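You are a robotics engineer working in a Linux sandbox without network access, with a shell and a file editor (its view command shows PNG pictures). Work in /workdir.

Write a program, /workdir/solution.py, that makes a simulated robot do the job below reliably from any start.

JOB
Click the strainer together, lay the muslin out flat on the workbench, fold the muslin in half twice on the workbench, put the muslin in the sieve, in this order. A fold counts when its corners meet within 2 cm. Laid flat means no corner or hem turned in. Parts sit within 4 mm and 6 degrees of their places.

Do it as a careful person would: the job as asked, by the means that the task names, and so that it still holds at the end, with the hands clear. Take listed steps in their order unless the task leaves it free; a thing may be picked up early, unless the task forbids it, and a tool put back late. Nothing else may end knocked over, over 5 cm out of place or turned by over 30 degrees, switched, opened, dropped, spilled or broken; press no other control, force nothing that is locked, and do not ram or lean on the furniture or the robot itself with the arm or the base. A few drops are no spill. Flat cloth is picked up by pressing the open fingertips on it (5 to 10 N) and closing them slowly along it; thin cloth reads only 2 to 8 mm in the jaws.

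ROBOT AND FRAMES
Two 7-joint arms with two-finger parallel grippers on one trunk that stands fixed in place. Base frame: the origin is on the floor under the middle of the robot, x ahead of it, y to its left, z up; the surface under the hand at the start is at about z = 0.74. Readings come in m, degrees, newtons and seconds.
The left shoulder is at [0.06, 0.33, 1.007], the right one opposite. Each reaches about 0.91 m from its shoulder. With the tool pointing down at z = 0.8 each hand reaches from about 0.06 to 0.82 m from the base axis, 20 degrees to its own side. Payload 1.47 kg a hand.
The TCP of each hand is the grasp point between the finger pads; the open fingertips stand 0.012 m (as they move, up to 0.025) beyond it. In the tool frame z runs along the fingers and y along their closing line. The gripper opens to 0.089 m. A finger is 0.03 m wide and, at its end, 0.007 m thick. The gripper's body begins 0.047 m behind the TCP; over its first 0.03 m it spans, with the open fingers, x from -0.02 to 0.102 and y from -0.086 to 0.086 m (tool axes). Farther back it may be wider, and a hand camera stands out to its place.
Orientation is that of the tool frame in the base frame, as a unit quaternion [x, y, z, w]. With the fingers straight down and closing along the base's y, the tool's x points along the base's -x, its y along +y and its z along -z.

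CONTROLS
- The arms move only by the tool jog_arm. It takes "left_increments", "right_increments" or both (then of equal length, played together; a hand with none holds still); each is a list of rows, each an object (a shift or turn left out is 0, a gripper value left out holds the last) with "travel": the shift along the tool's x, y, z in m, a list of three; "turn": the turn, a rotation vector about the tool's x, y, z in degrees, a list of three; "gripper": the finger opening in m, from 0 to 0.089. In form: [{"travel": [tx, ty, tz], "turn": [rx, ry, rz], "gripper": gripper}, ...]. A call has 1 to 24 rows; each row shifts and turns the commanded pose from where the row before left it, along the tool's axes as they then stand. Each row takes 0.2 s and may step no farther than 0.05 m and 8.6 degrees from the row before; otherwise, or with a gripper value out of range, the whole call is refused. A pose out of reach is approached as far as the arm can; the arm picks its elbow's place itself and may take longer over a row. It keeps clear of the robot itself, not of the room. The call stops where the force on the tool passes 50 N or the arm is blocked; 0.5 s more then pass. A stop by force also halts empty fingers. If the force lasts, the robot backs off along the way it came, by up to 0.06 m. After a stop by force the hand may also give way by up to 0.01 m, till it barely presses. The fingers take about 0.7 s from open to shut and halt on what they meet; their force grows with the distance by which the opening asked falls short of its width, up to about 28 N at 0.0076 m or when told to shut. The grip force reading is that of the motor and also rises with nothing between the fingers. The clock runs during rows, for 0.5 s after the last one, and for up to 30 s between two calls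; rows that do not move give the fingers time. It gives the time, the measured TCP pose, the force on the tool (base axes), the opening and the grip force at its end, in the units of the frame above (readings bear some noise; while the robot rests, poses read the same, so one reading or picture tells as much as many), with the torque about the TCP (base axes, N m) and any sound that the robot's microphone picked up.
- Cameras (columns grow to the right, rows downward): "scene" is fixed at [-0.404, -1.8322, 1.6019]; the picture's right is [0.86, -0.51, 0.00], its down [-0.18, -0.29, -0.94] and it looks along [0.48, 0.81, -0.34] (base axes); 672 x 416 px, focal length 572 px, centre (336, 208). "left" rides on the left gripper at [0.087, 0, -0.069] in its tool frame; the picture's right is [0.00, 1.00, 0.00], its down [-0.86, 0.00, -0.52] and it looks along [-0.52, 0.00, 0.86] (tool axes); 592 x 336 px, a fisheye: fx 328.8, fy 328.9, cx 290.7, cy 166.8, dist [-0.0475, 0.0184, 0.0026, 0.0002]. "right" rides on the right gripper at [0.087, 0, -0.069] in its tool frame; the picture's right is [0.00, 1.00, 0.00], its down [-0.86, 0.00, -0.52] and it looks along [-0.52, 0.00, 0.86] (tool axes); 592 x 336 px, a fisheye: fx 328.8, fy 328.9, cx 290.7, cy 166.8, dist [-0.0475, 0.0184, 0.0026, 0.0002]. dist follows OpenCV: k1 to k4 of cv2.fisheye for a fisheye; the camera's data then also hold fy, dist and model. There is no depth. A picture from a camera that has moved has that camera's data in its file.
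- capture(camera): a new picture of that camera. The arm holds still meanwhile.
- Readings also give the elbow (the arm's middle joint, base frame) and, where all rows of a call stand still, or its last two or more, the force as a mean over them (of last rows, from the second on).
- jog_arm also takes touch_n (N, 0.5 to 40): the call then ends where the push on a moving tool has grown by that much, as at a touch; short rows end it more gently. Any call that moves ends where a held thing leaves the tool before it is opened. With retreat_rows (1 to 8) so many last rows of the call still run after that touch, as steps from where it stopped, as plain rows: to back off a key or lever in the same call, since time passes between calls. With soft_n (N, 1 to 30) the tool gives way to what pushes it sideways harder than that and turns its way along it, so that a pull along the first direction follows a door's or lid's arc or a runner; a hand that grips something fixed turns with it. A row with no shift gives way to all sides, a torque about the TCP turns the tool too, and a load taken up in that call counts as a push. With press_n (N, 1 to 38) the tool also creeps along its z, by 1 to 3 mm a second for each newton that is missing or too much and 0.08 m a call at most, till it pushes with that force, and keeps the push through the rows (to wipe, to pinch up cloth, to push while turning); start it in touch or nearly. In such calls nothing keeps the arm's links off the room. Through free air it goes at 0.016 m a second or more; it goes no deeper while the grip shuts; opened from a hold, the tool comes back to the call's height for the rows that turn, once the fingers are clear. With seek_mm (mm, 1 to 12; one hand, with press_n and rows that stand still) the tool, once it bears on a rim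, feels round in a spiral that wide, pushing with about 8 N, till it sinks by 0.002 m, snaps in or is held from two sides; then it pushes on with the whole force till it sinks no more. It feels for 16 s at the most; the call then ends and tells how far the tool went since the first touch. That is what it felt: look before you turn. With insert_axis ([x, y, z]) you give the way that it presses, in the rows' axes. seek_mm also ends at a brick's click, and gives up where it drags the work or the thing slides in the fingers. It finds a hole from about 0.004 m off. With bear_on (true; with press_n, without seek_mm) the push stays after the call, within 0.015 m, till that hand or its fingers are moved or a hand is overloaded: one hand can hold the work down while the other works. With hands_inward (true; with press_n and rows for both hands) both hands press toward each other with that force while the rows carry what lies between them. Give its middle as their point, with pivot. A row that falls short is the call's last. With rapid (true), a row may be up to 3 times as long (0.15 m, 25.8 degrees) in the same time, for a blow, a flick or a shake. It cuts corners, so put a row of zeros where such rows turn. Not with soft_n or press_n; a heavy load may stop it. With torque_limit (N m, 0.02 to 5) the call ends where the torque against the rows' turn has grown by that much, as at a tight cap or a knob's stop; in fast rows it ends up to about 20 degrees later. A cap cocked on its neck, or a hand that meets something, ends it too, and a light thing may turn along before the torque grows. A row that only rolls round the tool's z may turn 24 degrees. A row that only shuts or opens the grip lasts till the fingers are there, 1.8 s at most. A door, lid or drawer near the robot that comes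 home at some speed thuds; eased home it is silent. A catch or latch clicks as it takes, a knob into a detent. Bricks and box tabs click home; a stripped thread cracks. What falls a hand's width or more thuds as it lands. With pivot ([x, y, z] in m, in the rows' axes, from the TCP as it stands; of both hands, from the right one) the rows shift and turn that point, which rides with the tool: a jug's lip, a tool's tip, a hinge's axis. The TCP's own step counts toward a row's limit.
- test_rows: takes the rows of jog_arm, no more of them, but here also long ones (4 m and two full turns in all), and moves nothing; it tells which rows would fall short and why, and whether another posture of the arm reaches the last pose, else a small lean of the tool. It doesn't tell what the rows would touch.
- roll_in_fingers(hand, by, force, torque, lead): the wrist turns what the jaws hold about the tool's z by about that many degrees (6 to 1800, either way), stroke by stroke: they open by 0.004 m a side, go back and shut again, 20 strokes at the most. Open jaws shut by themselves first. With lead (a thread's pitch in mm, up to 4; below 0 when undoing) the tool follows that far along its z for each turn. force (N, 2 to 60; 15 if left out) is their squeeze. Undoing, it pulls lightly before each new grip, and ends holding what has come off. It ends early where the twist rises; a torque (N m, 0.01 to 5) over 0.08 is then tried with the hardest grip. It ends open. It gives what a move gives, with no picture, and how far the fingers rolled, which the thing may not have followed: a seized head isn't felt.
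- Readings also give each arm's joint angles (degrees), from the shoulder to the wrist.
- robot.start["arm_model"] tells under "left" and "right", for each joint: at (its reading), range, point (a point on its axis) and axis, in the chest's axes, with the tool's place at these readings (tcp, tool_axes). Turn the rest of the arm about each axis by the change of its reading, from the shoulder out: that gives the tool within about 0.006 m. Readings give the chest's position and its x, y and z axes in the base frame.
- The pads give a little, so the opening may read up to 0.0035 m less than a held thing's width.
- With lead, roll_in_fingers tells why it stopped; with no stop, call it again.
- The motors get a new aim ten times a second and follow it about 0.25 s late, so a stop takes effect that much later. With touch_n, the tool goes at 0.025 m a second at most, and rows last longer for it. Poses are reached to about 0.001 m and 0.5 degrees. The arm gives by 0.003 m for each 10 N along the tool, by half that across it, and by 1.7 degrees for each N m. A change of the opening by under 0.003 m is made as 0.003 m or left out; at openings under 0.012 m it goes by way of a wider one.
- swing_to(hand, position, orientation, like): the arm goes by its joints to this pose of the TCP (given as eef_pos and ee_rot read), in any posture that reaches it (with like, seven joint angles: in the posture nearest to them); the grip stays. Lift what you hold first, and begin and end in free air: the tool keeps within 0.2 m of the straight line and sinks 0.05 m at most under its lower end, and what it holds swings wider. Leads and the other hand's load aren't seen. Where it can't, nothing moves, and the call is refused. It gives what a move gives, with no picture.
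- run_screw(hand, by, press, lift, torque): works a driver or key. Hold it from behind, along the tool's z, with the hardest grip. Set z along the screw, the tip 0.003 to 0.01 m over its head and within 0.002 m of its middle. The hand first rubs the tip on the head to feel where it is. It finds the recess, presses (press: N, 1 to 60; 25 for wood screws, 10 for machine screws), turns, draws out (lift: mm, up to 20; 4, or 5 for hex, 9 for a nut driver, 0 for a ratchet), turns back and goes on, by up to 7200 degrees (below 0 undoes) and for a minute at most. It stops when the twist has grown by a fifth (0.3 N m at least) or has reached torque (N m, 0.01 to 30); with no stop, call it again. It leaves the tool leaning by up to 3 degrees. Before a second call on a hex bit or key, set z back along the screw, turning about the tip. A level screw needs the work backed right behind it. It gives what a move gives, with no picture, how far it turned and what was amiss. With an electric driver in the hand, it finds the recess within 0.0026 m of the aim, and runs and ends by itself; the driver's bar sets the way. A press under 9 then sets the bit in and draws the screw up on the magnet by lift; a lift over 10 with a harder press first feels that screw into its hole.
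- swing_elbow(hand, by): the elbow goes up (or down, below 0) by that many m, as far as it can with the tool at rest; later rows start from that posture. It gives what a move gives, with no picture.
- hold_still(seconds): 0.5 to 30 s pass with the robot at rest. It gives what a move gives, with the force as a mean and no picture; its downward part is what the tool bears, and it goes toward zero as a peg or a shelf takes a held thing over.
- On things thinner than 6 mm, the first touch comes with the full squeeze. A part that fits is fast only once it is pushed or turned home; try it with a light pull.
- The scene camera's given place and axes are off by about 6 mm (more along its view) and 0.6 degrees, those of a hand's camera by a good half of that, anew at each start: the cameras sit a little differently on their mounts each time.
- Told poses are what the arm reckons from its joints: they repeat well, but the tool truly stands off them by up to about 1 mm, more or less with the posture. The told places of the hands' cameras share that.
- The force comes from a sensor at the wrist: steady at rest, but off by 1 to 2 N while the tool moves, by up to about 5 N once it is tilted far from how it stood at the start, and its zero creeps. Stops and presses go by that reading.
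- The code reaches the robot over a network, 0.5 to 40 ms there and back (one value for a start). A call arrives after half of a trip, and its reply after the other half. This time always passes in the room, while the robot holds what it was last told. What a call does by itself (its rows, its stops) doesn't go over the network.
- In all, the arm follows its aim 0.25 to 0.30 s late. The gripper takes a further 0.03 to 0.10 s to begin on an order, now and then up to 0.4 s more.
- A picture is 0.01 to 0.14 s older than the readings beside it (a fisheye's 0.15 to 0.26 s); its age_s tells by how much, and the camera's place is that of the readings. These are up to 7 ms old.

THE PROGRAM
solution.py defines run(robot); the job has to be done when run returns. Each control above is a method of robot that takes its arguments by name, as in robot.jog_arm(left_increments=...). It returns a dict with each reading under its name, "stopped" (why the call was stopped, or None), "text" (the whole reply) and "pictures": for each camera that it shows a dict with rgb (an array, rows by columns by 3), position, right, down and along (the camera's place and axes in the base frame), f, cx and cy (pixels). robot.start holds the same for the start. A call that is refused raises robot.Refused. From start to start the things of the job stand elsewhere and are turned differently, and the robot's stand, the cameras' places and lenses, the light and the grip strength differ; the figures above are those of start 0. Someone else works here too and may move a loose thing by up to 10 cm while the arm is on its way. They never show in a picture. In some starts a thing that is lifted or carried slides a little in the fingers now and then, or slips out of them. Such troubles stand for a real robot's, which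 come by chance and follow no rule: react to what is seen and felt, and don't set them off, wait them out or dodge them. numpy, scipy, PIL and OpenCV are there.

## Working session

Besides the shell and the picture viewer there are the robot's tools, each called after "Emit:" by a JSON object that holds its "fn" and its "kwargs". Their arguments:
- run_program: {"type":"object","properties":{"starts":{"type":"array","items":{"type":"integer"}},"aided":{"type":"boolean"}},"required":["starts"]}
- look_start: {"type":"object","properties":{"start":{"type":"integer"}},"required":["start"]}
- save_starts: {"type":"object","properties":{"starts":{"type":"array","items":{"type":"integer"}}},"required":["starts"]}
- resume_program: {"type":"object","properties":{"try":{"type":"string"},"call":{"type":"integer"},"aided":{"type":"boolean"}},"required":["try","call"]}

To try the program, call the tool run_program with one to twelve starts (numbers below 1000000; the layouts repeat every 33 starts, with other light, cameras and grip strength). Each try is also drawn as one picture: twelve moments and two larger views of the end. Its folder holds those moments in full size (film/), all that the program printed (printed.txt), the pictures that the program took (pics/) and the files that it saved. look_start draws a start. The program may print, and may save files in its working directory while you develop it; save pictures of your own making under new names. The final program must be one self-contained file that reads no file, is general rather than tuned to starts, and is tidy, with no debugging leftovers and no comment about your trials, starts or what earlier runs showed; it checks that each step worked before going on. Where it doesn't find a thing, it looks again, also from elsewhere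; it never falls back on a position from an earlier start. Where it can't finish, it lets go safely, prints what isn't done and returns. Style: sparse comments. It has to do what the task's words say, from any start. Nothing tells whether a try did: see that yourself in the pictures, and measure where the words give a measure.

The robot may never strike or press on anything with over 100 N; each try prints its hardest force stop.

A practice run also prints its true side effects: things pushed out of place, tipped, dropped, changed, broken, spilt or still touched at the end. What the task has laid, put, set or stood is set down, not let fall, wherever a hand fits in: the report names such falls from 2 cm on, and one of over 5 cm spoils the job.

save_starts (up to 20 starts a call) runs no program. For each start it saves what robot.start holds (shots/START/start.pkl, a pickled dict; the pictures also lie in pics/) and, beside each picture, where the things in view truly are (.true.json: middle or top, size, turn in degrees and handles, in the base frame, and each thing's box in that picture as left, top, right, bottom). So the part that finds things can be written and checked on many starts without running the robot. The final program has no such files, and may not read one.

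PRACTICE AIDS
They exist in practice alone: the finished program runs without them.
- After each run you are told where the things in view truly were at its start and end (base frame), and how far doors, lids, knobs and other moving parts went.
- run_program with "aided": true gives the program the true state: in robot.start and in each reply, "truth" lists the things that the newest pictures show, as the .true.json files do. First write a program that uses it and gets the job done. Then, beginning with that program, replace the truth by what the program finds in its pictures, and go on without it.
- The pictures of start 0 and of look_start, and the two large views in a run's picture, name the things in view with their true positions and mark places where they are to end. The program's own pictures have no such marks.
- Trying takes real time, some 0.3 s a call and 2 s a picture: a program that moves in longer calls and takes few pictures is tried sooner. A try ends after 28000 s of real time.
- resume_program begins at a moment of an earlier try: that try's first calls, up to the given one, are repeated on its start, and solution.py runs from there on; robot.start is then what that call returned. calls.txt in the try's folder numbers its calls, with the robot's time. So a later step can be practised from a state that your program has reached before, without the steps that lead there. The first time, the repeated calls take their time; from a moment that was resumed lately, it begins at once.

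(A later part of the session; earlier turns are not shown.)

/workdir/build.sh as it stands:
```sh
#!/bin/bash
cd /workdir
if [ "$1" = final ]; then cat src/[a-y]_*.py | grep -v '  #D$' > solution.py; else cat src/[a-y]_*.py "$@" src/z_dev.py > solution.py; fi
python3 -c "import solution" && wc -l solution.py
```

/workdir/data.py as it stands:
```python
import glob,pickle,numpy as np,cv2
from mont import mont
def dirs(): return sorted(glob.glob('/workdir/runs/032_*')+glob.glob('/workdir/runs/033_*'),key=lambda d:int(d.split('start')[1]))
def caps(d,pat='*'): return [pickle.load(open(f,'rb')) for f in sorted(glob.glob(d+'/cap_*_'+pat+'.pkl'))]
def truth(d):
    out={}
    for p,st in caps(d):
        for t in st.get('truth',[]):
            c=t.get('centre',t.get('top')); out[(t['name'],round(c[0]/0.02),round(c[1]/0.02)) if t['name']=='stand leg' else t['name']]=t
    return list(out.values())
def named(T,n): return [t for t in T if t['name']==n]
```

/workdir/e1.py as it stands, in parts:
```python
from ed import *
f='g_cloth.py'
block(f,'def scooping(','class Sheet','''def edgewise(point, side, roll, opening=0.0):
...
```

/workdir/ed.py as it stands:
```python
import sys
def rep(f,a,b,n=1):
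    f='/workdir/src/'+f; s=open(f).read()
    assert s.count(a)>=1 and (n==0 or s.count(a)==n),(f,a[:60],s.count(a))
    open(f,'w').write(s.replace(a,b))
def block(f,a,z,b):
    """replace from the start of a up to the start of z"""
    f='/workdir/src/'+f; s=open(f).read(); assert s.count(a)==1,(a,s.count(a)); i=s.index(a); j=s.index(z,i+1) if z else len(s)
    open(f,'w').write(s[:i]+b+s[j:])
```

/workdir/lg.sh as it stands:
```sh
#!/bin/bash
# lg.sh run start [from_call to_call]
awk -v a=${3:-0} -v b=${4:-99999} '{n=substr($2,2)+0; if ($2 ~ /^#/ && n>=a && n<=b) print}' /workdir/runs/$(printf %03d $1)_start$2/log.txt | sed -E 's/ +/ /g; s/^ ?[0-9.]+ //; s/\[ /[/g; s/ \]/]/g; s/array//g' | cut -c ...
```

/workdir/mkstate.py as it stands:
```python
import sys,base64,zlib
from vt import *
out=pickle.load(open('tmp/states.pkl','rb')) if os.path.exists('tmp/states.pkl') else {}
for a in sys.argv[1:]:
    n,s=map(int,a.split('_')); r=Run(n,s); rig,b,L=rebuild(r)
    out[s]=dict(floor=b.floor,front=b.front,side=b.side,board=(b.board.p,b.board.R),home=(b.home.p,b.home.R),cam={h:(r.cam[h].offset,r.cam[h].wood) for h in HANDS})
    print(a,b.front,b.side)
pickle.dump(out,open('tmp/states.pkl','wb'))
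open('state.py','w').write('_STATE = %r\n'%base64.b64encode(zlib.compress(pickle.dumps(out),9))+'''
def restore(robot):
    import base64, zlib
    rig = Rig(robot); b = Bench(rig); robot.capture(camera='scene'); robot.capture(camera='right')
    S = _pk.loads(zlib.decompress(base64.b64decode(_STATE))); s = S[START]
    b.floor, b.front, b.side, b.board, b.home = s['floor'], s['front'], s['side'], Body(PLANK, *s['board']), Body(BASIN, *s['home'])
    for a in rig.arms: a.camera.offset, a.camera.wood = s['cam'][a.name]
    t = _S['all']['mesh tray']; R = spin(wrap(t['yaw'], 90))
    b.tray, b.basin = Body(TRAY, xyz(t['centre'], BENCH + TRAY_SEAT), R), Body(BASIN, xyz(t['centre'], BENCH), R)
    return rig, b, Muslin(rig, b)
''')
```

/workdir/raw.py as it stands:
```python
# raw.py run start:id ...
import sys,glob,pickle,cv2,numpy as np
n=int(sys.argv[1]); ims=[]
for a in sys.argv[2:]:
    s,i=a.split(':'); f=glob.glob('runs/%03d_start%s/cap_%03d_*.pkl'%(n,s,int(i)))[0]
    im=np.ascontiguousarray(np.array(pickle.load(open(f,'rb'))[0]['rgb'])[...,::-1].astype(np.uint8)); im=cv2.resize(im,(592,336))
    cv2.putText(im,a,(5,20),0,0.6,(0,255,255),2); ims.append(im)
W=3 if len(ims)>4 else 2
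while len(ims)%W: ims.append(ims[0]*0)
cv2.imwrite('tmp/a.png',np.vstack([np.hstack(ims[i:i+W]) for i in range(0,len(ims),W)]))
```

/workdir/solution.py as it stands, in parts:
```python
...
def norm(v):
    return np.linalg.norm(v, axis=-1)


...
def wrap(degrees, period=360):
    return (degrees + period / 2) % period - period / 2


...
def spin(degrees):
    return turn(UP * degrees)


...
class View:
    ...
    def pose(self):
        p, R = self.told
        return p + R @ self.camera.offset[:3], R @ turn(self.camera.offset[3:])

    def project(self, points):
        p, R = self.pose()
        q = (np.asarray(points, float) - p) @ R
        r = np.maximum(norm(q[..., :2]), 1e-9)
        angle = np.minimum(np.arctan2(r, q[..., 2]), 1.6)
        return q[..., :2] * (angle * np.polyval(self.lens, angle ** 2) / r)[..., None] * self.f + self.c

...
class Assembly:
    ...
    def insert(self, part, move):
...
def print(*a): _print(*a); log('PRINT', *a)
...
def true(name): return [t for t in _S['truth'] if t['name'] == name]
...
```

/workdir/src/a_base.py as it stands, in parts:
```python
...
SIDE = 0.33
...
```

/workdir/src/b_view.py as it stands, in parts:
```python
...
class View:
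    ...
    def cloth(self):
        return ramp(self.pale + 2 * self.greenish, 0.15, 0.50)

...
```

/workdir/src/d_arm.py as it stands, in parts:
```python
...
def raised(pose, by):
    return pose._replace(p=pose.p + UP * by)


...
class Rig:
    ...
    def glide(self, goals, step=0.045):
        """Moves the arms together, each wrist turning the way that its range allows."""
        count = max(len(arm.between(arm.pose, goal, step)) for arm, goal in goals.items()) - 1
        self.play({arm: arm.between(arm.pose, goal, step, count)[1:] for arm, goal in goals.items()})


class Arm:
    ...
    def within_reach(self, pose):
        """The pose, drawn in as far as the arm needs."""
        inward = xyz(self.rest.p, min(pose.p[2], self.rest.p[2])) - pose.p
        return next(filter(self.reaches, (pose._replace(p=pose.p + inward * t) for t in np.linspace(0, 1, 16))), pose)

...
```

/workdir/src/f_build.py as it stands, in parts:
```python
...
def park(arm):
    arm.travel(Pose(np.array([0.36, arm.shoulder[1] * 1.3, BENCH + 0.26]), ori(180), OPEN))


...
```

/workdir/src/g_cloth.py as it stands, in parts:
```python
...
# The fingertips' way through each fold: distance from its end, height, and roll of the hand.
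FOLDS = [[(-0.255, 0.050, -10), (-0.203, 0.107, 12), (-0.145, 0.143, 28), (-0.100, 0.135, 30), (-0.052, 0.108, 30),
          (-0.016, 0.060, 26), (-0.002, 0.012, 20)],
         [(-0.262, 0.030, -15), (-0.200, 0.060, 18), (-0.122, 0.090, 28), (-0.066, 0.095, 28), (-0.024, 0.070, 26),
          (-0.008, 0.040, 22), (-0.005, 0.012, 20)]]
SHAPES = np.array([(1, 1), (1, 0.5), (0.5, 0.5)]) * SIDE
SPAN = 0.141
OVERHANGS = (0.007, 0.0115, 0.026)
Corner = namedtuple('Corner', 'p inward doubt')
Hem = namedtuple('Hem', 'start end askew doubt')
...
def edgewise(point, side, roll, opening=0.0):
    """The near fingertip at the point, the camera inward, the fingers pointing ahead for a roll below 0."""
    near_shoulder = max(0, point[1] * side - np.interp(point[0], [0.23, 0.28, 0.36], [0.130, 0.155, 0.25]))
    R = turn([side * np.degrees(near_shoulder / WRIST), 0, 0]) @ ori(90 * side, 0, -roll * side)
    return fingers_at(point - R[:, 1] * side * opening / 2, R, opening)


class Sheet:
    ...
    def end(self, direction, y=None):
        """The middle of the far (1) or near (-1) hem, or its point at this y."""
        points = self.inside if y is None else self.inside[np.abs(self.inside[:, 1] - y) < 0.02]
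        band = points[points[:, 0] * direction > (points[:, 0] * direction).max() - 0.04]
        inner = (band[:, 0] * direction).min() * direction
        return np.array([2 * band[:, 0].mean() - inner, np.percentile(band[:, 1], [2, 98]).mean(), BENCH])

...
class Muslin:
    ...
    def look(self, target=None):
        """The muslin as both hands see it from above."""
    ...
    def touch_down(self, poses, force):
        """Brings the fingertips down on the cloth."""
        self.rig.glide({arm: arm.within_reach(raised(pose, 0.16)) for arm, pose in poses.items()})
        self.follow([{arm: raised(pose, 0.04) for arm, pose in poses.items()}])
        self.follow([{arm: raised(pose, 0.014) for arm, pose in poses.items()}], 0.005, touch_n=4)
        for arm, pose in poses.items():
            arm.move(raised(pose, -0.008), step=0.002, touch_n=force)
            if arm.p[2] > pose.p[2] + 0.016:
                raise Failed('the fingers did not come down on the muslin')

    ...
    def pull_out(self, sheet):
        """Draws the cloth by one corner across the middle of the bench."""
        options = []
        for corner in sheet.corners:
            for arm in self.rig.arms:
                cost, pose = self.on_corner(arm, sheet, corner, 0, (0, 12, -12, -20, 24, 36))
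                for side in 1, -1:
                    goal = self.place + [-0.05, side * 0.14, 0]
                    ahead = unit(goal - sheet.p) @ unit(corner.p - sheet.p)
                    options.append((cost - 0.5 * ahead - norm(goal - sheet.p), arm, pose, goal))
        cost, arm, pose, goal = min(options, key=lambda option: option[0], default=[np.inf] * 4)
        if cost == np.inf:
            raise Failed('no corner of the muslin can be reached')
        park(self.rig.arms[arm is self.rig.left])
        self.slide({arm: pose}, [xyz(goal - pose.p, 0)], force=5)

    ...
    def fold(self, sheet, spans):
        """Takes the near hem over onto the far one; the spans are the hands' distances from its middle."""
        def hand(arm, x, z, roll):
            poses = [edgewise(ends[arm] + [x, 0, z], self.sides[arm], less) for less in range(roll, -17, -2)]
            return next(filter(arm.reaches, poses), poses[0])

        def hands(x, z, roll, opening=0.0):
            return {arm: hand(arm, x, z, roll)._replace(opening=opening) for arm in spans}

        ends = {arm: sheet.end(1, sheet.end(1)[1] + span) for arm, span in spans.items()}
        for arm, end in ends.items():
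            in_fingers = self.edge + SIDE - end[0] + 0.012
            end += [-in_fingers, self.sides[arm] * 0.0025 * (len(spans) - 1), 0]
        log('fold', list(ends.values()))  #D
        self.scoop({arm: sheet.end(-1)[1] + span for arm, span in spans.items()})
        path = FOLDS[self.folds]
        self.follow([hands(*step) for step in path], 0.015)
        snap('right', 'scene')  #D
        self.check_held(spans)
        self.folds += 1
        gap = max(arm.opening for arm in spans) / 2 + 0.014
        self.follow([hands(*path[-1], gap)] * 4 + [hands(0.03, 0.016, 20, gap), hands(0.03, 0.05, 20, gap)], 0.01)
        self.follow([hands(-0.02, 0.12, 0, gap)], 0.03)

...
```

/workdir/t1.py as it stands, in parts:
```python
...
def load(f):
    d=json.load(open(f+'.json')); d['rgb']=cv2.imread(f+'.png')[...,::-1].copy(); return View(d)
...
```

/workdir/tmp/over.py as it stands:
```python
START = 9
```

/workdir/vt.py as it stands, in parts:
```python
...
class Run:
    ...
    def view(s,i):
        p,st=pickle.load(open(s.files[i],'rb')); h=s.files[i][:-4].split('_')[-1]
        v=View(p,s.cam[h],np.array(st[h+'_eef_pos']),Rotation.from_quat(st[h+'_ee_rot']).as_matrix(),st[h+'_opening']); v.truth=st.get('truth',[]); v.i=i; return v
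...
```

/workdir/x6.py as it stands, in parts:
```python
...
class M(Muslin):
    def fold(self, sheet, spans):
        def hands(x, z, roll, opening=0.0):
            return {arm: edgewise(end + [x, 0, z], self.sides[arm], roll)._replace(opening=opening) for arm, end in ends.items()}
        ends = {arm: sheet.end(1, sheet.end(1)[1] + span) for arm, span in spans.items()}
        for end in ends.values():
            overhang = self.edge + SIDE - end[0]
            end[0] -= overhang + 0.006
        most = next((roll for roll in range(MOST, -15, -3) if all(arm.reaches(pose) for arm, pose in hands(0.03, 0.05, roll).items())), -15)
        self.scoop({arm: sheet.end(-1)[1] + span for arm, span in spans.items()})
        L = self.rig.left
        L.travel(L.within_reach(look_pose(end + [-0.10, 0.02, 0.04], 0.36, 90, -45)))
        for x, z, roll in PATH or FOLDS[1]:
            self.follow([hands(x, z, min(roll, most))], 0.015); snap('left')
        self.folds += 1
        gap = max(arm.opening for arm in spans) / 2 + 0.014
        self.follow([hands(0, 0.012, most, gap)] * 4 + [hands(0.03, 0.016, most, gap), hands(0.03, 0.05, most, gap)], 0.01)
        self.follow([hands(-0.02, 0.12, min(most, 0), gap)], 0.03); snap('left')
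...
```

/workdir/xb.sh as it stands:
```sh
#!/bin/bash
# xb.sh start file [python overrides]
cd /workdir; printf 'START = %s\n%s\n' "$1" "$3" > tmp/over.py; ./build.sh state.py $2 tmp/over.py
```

```bash
cd /workdir; python3 - <<'E'
import glob,json,numpy as np
from solution import spin,wrap
for l in range(33):
    T={}
    for f in glob.glob('shots/%d/pics/*.true.json'%l):
        j=json.load(open(f)); T.update({t['name']:t for t in (j if isinstance(j,list) else j['things'])})
    b=T.get('catch basin'); m=T.get('muslin')
    if b and m:
        c=(np.array(m['own_corners'][3])-[*b['centre'][:2],0.741])@spin(wrap(b['yaw'],90)); print(l,(c*1000).round().astype(int).tolist(),end='; ')
E
python3 - <<'E'
import sys; sys.path.insert(0,'/workdir')
from vt import *
rows=[]
for n,s in (64,135),(64,133):
    r=Run(n,s); V=[r.view(i) for i in (5,8,11,14,17)]
    c=[t for v in V for t in v.truth if t['name']=='muslin'][0]['own_corners'][3]
    ims=[]
    for v in V:
        uv=v.project(np.array(c)+[0,-0.03,0]); z=150/(0.07*330/norm(v.pose()[0]-c)); M=np.array([[z,0,150-uv[0]*z],[0,z,150-uv[1]*z]])
        ims.append(cv2.warpAffine(v.rgb[...,::-1].astype(np.uint8),M,(300,300),flags=cv2.INTER_CUBIC))
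    rows.append(np.hstack(ims))
cv2.imwrite('/workdir/tmp/a.png',np.vstack(rows))
E
```

```text
0 [122, 25, 1]; 1 [111, 100, 22]; 2 [111, 12, 0]; 3 [111, 53, 25]; 4 [110, 104, 14]; 5 [113, 37, 1]; 6 [111, 84, 6]; 7 [111, 67, 18]; 8 [111, 98, 2]; 9 [111, 75, 5]; 10 [111, 89, 16]; 11 [118, 12, 1]; 12 [120, 78, 1]; 13 [111, 15, 12]; 14 [110, 44, 7]; 15 [113, -26, 1]; 16 [122, 24, 1]; 17 [116, 68, 1]; 18 [116, 47, 1]; 19 [111, 51, 15]; 20 [111, 44, 18]; 21 [114, 58, 1]; 22 [114, 20, 1]; 23 [111, 30, 14]; 24 [113, 36, 2]; 25 [118, 41, 1]; 26 [111, 4, 13]; 27 [110, 51, 16]; 28 [111, 61, 21]; 29 [110, 35, 15]; 30 [120, 73, 1]; 31 [110, 35, 0]; 32 [114, 37, 1]; 
```

View /workdir/tmp/a.png

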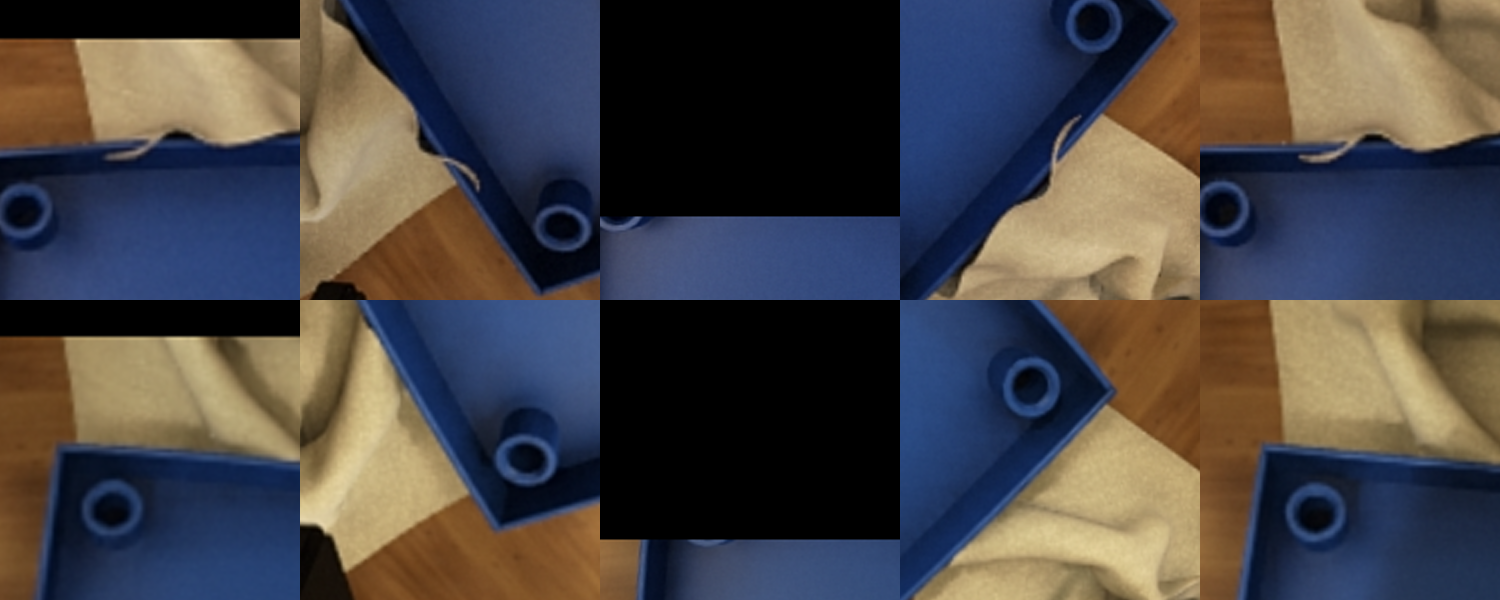

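```bash
cd /workdir; for s in 146 132 136 161; do echo -n "$s: "; W=200 ./lg.sh 64 $s | grep -v ' \. [lr] ' | awk '/STATE 0/{f=1} f&&/CLOTH (before|snap)/{print} f&&/STATE 1/{print prev; exit} {prev=$0}' | tail -4 | sed -E 's/^(#[0-9]+).*(\[\[.*\]\]) top ([0-9.]+).*/\1\2\3/' | tr -d ' ' | tr '\n' ' '; echo; done; for s in 152 136; do n=$(./lg.sh 64 $s | grep -m1 -E 'come down|right hand fell' | cut -d' ' -f1 | tr -d '#'); W=190 ./lg.sh 64 $s $((n-5)) $((n)); done
```

```text
146: #323[[608,156,741],[602,-173,741],[271,-179,740],[273,155,740]]0.745 #330[[608,156,741],[602,-173,741],[276,-178,757],[278,153,757]]0.757 #334[[608,157,741],[599,-173,741],[586,-173,766],[594,163,765]]0.767 #341[[609,157,741],[599,-173,741],[628,-169,741],[614,162,742]]0.757 
132: #317[[708,165,741],[700,-164,741],[368,-167,740],[375,164,741]]0.745 #324[[705,167,741],[699,-163,741],[374,-166,759],[376,162,754]]0.759 #328[[704,167,741],[704,-161,741],[678,-165,769],[689,167,764]]0.769 #335[[704,167,741],[704,-161,741],[720,-161,741],[706,168,742]]0.758 
136: #375[[705,162,741],[697,-166,741],[366,-171,737],[372,160,741]]0.745 #382[[705,163,741],[697,-166,741],[374,-170,758],[375,159,756]]0.758 #386[[706,163,741],[696,-165,741],[680,-169,769],[691,162,764]]0.769 #393[[706,163,741],[696,-165,741],[710,-167,741],[708,162,742]]0.758 
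161: #356[[554,166,741],[552,-162,741],[220,-170,740],[220,163,741]]0.744 #363[[552,165,741],[550,-162,741],[225,-169,757],[225,161,756]]0.757 #367[[550,166,741],[544,-161,741],[534,-170,763],[536,167,765]]0.765 #374[[550,166,741],[544,-161,741],[551,-168,742],[551,166,742]]0.755 
#467 CLOTH look [0.616 -0.159] [0.17 0.168] yaw -90.0 area 0.256 [3. 3. 4. 10.] [[691, -75, 746], [693, -78, 741], [697, -72, 741], [695, -75, 745]] top 0.754 open 0.26 sides [6 7 5 4]
#467 line up [-0.145 0.109 0.] 135.0
#468 . r [0.616 -0.1634 0.9204] [22 23 -7 94 5 62 96] F [-0.6, -0.7, -0.1] g 0.0885 0.0 
#469 . r [0.6159 -0.1567 0.9115] [24 24 -8 94 4 62 105] F [-1.3, -0.3, -0.3] g 0.0885 0.0 
#470 . r [0.6164 -0.1568 0.7917] [24 34 -7 100 5 47 104] F [-0.6, -0.1, 0.1] g 0.0885 0.1 
#471 . r [0.6159 -0.1565 0.7827] [24 35 -7 100 6 45 104] F [-1.0, -0.2, -0.1] g 0.0885 0.0 {'touch_n': 4}
#472 . r [0.6164 -0.1564 0.7817] [24 35 -7 100 6 45 104] F [-0.9, -0.4, 0.0] g 0.0885 0.0 {'touch_n': 1.5}
#472 PRINT trying again: the fingers did not come down on the muslin
#477 . r [0.6142 -0.152 0.7665] [17 36 1 101 -1 43 108] F [-0.9, -0.8, -0.3] g 0.0888 0.1 {'touch_n': 4}
#478 . r [0.6144 -0.1519 0.7552] [17 38 1 101 -1 42 108] F [-1.1, -0.3, 0.2] g 0.0888 0.3 {'touch_n': 1.5}
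#479 . r [0.5486 -0.0334 0.7552] [11 39 23 103 -21 42 24] F [0.2, -1.5, 2.7] g 0.0892 0.1 {'press_n': 3}
#480 . r [0.5311 -0.0025 0.7549] [10 40 28 102 -26 44 1] F [-0.3, -1.7, 4.0] g 0.0892 0.2 {'press_n': 3}
#481 . r [0.5308 -0.0031 0.8128] [8 34 31 102 -22 50 -1] F [-0.4, -0.4, -0.7] g 0.0888 0.1 
#482 . l [0.6155 0.0098 1.1309] [25 21 -10 74 44 77 -82] F [-1.0, 0.3, -1.4] g 0.0888 0.1 
#482 . r [0.5309 -0.003 0.8384] [8 32 32 101 -20 53 -2] F [-0.9, -0.6, -0.8] g 0.0888 0.0 
#482 !! ['right hand out of reach, approached as far as the arm can: row 1 (row 1: the arm would meet the other arm; short by 0.013 m and 0.0 degrees)']
#482 PRINT trying again: the right hand fell short
```

```bash
cd /workdir; ./lg.sh 64 146 330 338 | grep ' \. ' | cut -c1-110; python3 raw.py 64 146:333 132:327 161:366 146:329 132:323 161:362
```

```text
#331 . l [0.5389 0.1361 0.8743] [32 40 -21 77 20 95 -81] F [0.7, -0.5, 0.5] g 0.0015 27.7 
#331 . r [0.5311 -0.1489 0.8756] [32 38 -21 81 18 94 -82] F [-0.3, 0.9, 0.2] g 0.0015 27.8 
#332 . l [0.5965 0.1367 0.7737] [31 50 -21 76 22 77 -84] F [0.5, -0.9, 0.6] g 0.0015 27.8 
#332 . r [0.5888 -0.1486 0.775] [32 48 -21 81 21 75 -85] F [-0.7, 1.7, 0.4] g 0.0015 28.3 
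#335 . l [0.6283 0.1357 0.8129] [27 55 -20 61 20 87 -82] F [0.3, 0.5, -0.1] g 0.0148 0.1 
#335 . r [0.6217 -0.1497 0.8123] [28 52 -20 66 20 85 -83] F [-0.3, 0.3, -0.1] g 0.0148 0.1 
#336 . l [0.5697 0.1358 0.8843] [46 21 -28 106 12 55 -77] F [0.2, 0.4, 0.2] g 0.0148 0.1 
#336 . r [0.5627 -0.1496 0.8848] [46 19 -29 109 12 55 -78] F [-0.3, 0.5, 0.1] g 0.0148 0.2 
#337 . l [0.5699 0.1356 0.9293] [46 18 -29 102 10 62 -76] F [0.4, 0.4, -0.2] g 0.0148 0.0 
#337 . r [0.563 -0.1491 0.9297] [46 16 -29 105 9 61 -77] F [-0.6, 0.5, 0.0] g 0.0148 0.0 
#338 . l [0.471 0.1562 1.1308] [43 -17 -34 114 32 74 -88] F [0.7, 1.6, -0.4] g 0.0884 0.1 
#338 . r [0.4716 -0.1711 1.1304] [42 -17 -35 114 32 76 -89] F [-0.5, 0.5, 0.1] g 0.0887 0.1 
```

View /workdir/tmp/a.png

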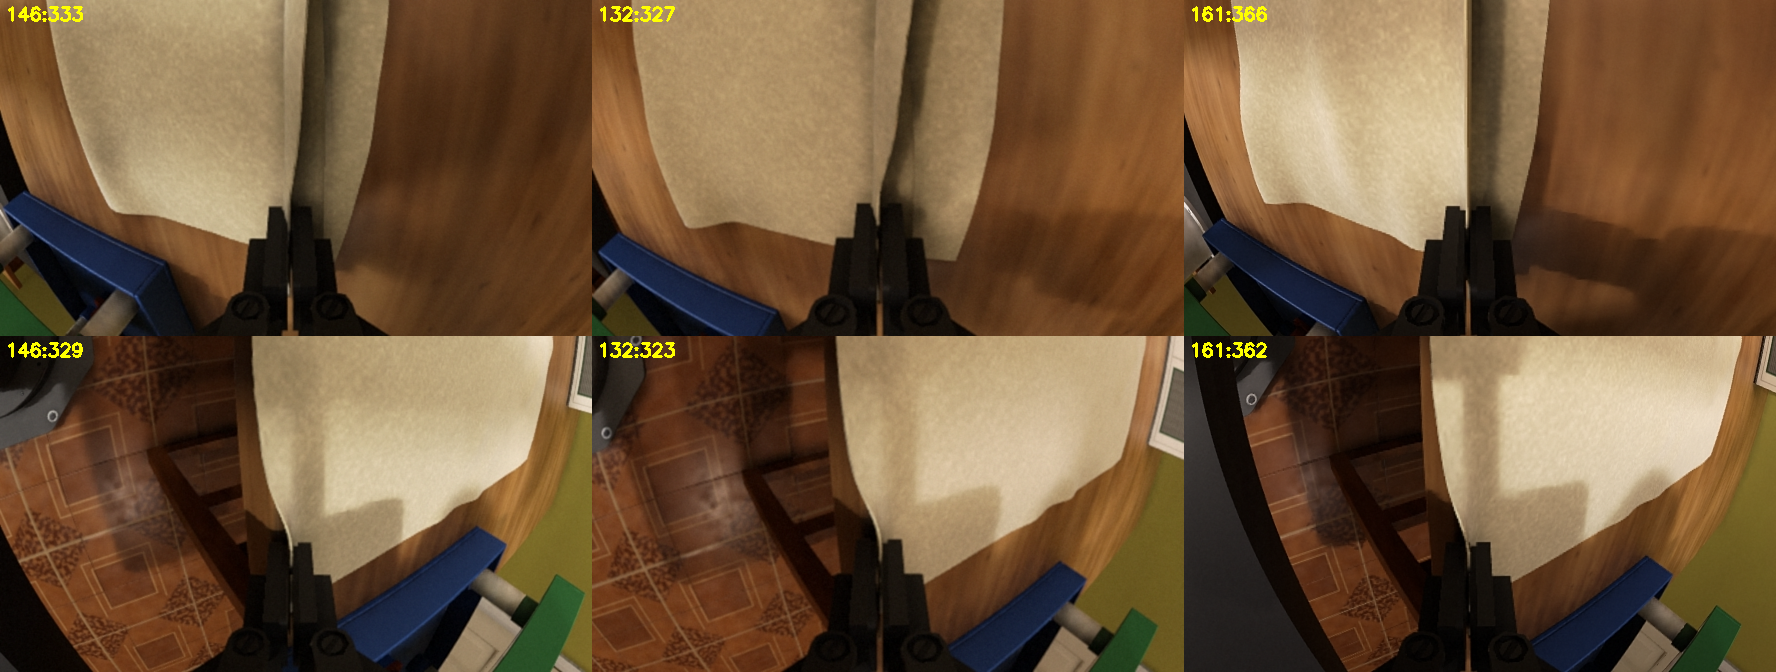

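```bash
cd /workdir; cat > e3.py <<'E'
from ed import *
f='g_cloth.py'
rep(f,"        self.rig.glide({arm: arm.within_reach(raised(pose, 0.16)) for arm, pose in poses.items()})\n",
"        self.rig.glide({arm: arm.within_reach(raised(poses[arm], 0.16)) if arm in poses else arm.rest for arm in self.sides})\n")
rep(f,"        park(self.rig.arms[arm is self.rig.left])\n","")
E
python3 e3.py; python3 mkstate.py 64_146 64_135 64_132 64_154; cat > x5.py <<'E'
def run(robot):
    rig, b, m = restore(robot)
    sheet = m.look()
    m.fold(sheet, {rig.left: SPAN, rig.right: -SPAN}); m.look(); c = cloth('end') * 1000
    print('L', (c[3] - c[0]).round(), 'R', (c[2] - c[1]).round(), 'far', c[:2, 0].round())
E
./xb.sh 146 x5.py 'FOLDS[0][3:6] = [(-0.100, 0.122, 30), (-0.052, 0.088, 30), (-0.016, 0.046, 26)]'
```

```text
64_146 0.2815953769676104 -0.3980506020408535
64_135 0.331753247782059 -0.4477824797961246
64_132 0.38030090061699834 -0.44717684085562437
64_154 0.2796646311210839 -0.49787493694239454
1909 solution.py
```

Emit:
{"fn": "resume_program", "kwargs": {"try": "064_start146", "call": 323, "aided": true}}

```text
start 146: the program ran to its end; ended at 580 s after 28 calls; force stops 0; side effects: none; picture: runs/065_start146/film.png
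truly, at the start (base frame, m): catch basin middle [0.421, -0.212, 0.758], turned -91.0 degrees; mesh tray middle [0.606, 0.398, 0.769], turned 1.0 degrees; drain plug middle [0.408, 0.288, 0.766], turned -171.0 degrees; stand leg middle [0.409, 0.518, 0.751], turned 151.0 degrees; stand leg middle [0.36, 0.469, 0.751], turned -161.0 degrees; stand leg middle [0.375, 0.339, 0.79], turned 92.0 degrees; stand leg middle [0.313, 0.318, 0.781], turned 28.0 degrees; muslin middle [0.661, -0.237, 0.76], its own corners [[0.753, -0.175, 0.741], [0.717, -0.287, 0.741], [0.666, -0.388, 0.755], [0.532, -0.17, 0.748]], 34% lying open; workbench top [0.68, 0.35, 0.74], turned -90.0 degrees; sieve top [0.606, 0.398, 0.764], turned 1.0 degrees; strainer board middle [0.535, 0.306, 0.751], turned -89.0 degrees
truly, at the end (base frame, m): catch basin middle [0.38, -0.326, 0.758], turned -90.0 degrees; mesh tray middle [0.38, -0.328, 0.84], turned -90.0 degrees; stand leg middle [0.462, -0.244, 0.787], turned 59.0 degrees; stand leg middle [0.298, -0.245, 0.787], turned 60.0 degrees; stand leg middle [0.462, -0.408, 0.787], turned 46.0 degrees; stand leg middle [0.298, -0.409, 0.787], turned -17.0 degrees; muslin middle [0.525, -0.006, 0.741], its own corners [[0.613, 0.157, 0.741], [0.593, -0.173, 0.741], [0.601, -0.173, 0.742], [0.605, 0.161, 0.742]], 51% lying open; workbench top [0.68, 0.35, 0.74], turned -90.0 degrees; sieve top [0.38, -0.328, 0.835], turned -90.0 degrees; strainer board middle [0.535, 0.306, 0.751], turned -89.0 degrees
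L [-8.  4.  1.] R [8. 0. 1.] far [613. 593.]
```

```bash
cd /workdir; python3 - <<'E'
from ed import *
rep('g_cloth.py',"end += [-in_fingers, self.sides[arm] * 0.0025 * (len(spans) - 1), 0]","end += [-in_fingers, 0, 0] + TAUT * self.sides[arm] * (len(spans) - 1)")
rep('g_cloth.py',"SPAN = 0.141\n","SPAN = 0.141\nTAUT = np.array([0.0, 0.0025, 0])\n")
rep('g_cloth.py',"(-0.100, 0.135, 30), (-0.052, 0.108, 30),\n          (-0.016, 0.060, 26)","(-0.100, 0.122, 30), (-0.052, 0.088, 30),\n          (-0.016, 0.046, 26)")
E
./xb.sh 146 x5.py 'TAUT[0] = 0.004'
```

```text
1910 solution.py
```

Emit:
{"fn": "resume_program", "kwargs": {"try": "064_start146", "call": 323, "aided": true}}

```text
start 146: the program ran to its end; ended at 580 s after 28 calls; force stops 0; side effects: none; picture: runs/066_start146/film.png
truly, at the start (base frame, m): catch basin middle [0.421, -0.212, 0.758], turned -91.0 degrees; mesh tray middle [0.606, 0.398, 0.769], turned 1.0 degrees; drain plug middle [0.408, 0.288, 0.766], turned -171.0 degrees; stand leg middle [0.409, 0.518, 0.751], turned 151.0 degrees; stand leg middle [0.36, 0.469, 0.751], turned -161.0 degrees; stand leg middle [0.375, 0.339, 0.79], turned 92.0 degrees; stand leg middle [0.313, 0.318, 0.781], turned 28.0 degrees; muslin middle [0.661, -0.237, 0.76], its own corners [[0.753, -0.175, 0.741], [0.717, -0.287, 0.741], [0.666, -0.388, 0.755], [0.532, -0.17, 0.748]], 34% lying open; workbench top [0.68, 0.35, 0.74], turned -90.0 degrees; sieve top [0.606, 0.398, 0.764], turned 1.0 degrees; strainer board middle [0.535, 0.306, 0.751], turned -89.0 degrees
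truly, at the end (base frame, m): catch basin middle [0.38, -0.326, 0.758], turned -90.0 degrees; mesh tray middle [0.38, -0.328, 0.84], turned -90.0 degrees; stand leg middle [0.462, -0.244, 0.787], turned 59.0 degrees; stand leg middle [0.298, -0.245, 0.787], turned 60.0 degrees; stand leg middle [0.462, -0.408, 0.787], turned 46.0 degrees; stand leg middle [0.298, -0.409, 0.787], turned -17.0 degrees; muslin middle [0.528, -0.007, 0.741], its own corners [[0.611, 0.157, 0.741], [0.597, -0.172, 0.741], [0.608, -0.174, 0.741], [0.611, 0.16, 0.741]], 51% lying open; workbench top [0.68, 0.35, 0.74], turned -90.0 degrees; sieve top [0.38, -0.328, 0.835], turned -90.0 degrees; strainer board middle [0.535, 0.306, 0.751], turned -89.0 degrees
L [0. 3. 0.] R [11. -2.  0.] far [611. 597.]
```

```bash
cd /workdir; ./xb.sh 146 x5.py 'TAUT[0] = 0.004; FOLDS[0][1:6] = [(-0.203, 0.100, 12), (-0.150, 0.128, 28), (-0.100, 0.106, 30), (-0.052, 0.070, 30), (-0.016, 0.034, 26)]'
```

```text
1910 solution.py
```

Emit:
{"fn": "resume_program", "kwargs": {"try": "064_start146", "call": 323, "aided": true}}

```text
start 146: the program ran to its end; ended at 580 s after 28 calls; force stops 0; side effects: none; picture: runs/067_start146/film.png
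truly, at the start (base frame, m): catch basin middle [0.421, -0.212, 0.758], turned -91.0 degrees; mesh tray middle [0.606, 0.398, 0.769], turned 1.0 degrees; drain plug middle [0.408, 0.288, 0.766], turned -171.0 degrees; stand leg middle [0.409, 0.518, 0.751], turned 151.0 degrees; stand leg middle [0.36, 0.469, 0.751], turned -161.0 degrees; stand leg middle [0.375, 0.339, 0.79], turned 92.0 degrees; stand leg middle [0.313, 0.318, 0.781], turned 28.0 degrees; muslin middle [0.661, -0.237, 0.76], its own corners [[0.753, -0.175, 0.741], [0.717, -0.287, 0.741], [0.666, -0.388, 0.755], [0.532, -0.17, 0.748]], 34% lying open; workbench top [0.68, 0.35, 0.74], turned -90.0 degrees; sieve top [0.606, 0.398, 0.764], turned 1.0 degrees; strainer board middle [0.535, 0.306, 0.751], turned -89.0 degrees
truly, at the end (base frame, m): catch basin middle [0.38, -0.326, 0.758], turned -90.0 degrees; mesh tray middle [0.38, -0.328, 0.84], turned -90.0 degrees; stand leg middle [0.462, -0.244, 0.787], turned 59.0 degrees; stand leg middle [0.298, -0.245, 0.787], turned 60.0 degrees; stand leg middle [0.462, -0.408, 0.787], turned 46.0 degrees; stand leg middle [0.298, -0.409, 0.787], turned -17.0 degrees; muslin middle [0.525, -0.004, 0.742], its own corners [[0.618, 0.158, 0.741], [0.596, -0.172, 0.741], [0.594, -0.173, 0.741], [0.608, 0.16, 0.742]], 51% lying open; workbench top [0.68, 0.35, 0.74], turned -90.0 degrees; sieve top [0.38, -0.328, 0.835], turned -90.0 degrees; strainer board middle [0.535, 0.306, 0.751], turned -89.0 degrees
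L [-10.   2.   1.] R [-2. -1.  0.] far [618. 596.]
```

```bash
cd /workdir; python3 - <<'E'
from ed import *
f='g_cloth.py'
block(f,'FOLDS = [','SHAPES =','''FOLDS = [[(-0.255, 0.050, -10), (-0.203, 0.104, 12), (-0.147, 0.136, 28), (-0.100, 0.114, 30), (-0.052, 0.079, 30),
          (-0.016, 0.040, 26), (-0.002, 0.012, 20)],
         [(-0.262, 0.030, -15), (-0.200, 0.060, 18), (-0.122, 0.090, 28), (-0.066, 0.095, 28), (-0.024, 0.070, 26),
          (-0.007, 0.040, 22), (-0.003, 0.012, 20)]]
''')
rep(f,"TAUT = np.array([0.0, 0.0025, 0])\n","")
rep(f,"(0.007, 0.0115, 0.026)","(0.007, 0.0095, 0.026)")
rep(f,'''        for arm, end in ends.items():
            in_fingers = self.edge + SIDE - end[0] + 0.012
            end += [-in_fingers, 0, 0] + TAUT * self.sides[arm] * (len(spans) - 1)
''','''        for end in ends.values():
            overhang = self.edge + SIDE - end[0]
            end[0] -= overhang + 0.012
''')
rep(f,'''            poses = [edgewise(ends[arm] + [x, 0, z], self.sides[arm], less) for less in range(roll, -17, -2)]
''','''            # Two hands keep the hem taut, and the left one leads a little against the bias of the weave.
            apart = np.array([0.004, 0.0025, 0.065 * z]) * self.sides[arm] * (len(spans) - 1)
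            poses = [edgewise(ends[arm] + [x, 0, z] + apart, self.sides[arm], less) for less in range(roll, -17, -2)]
''')
E
./build.sh
```

```text
1893 solution.py
```

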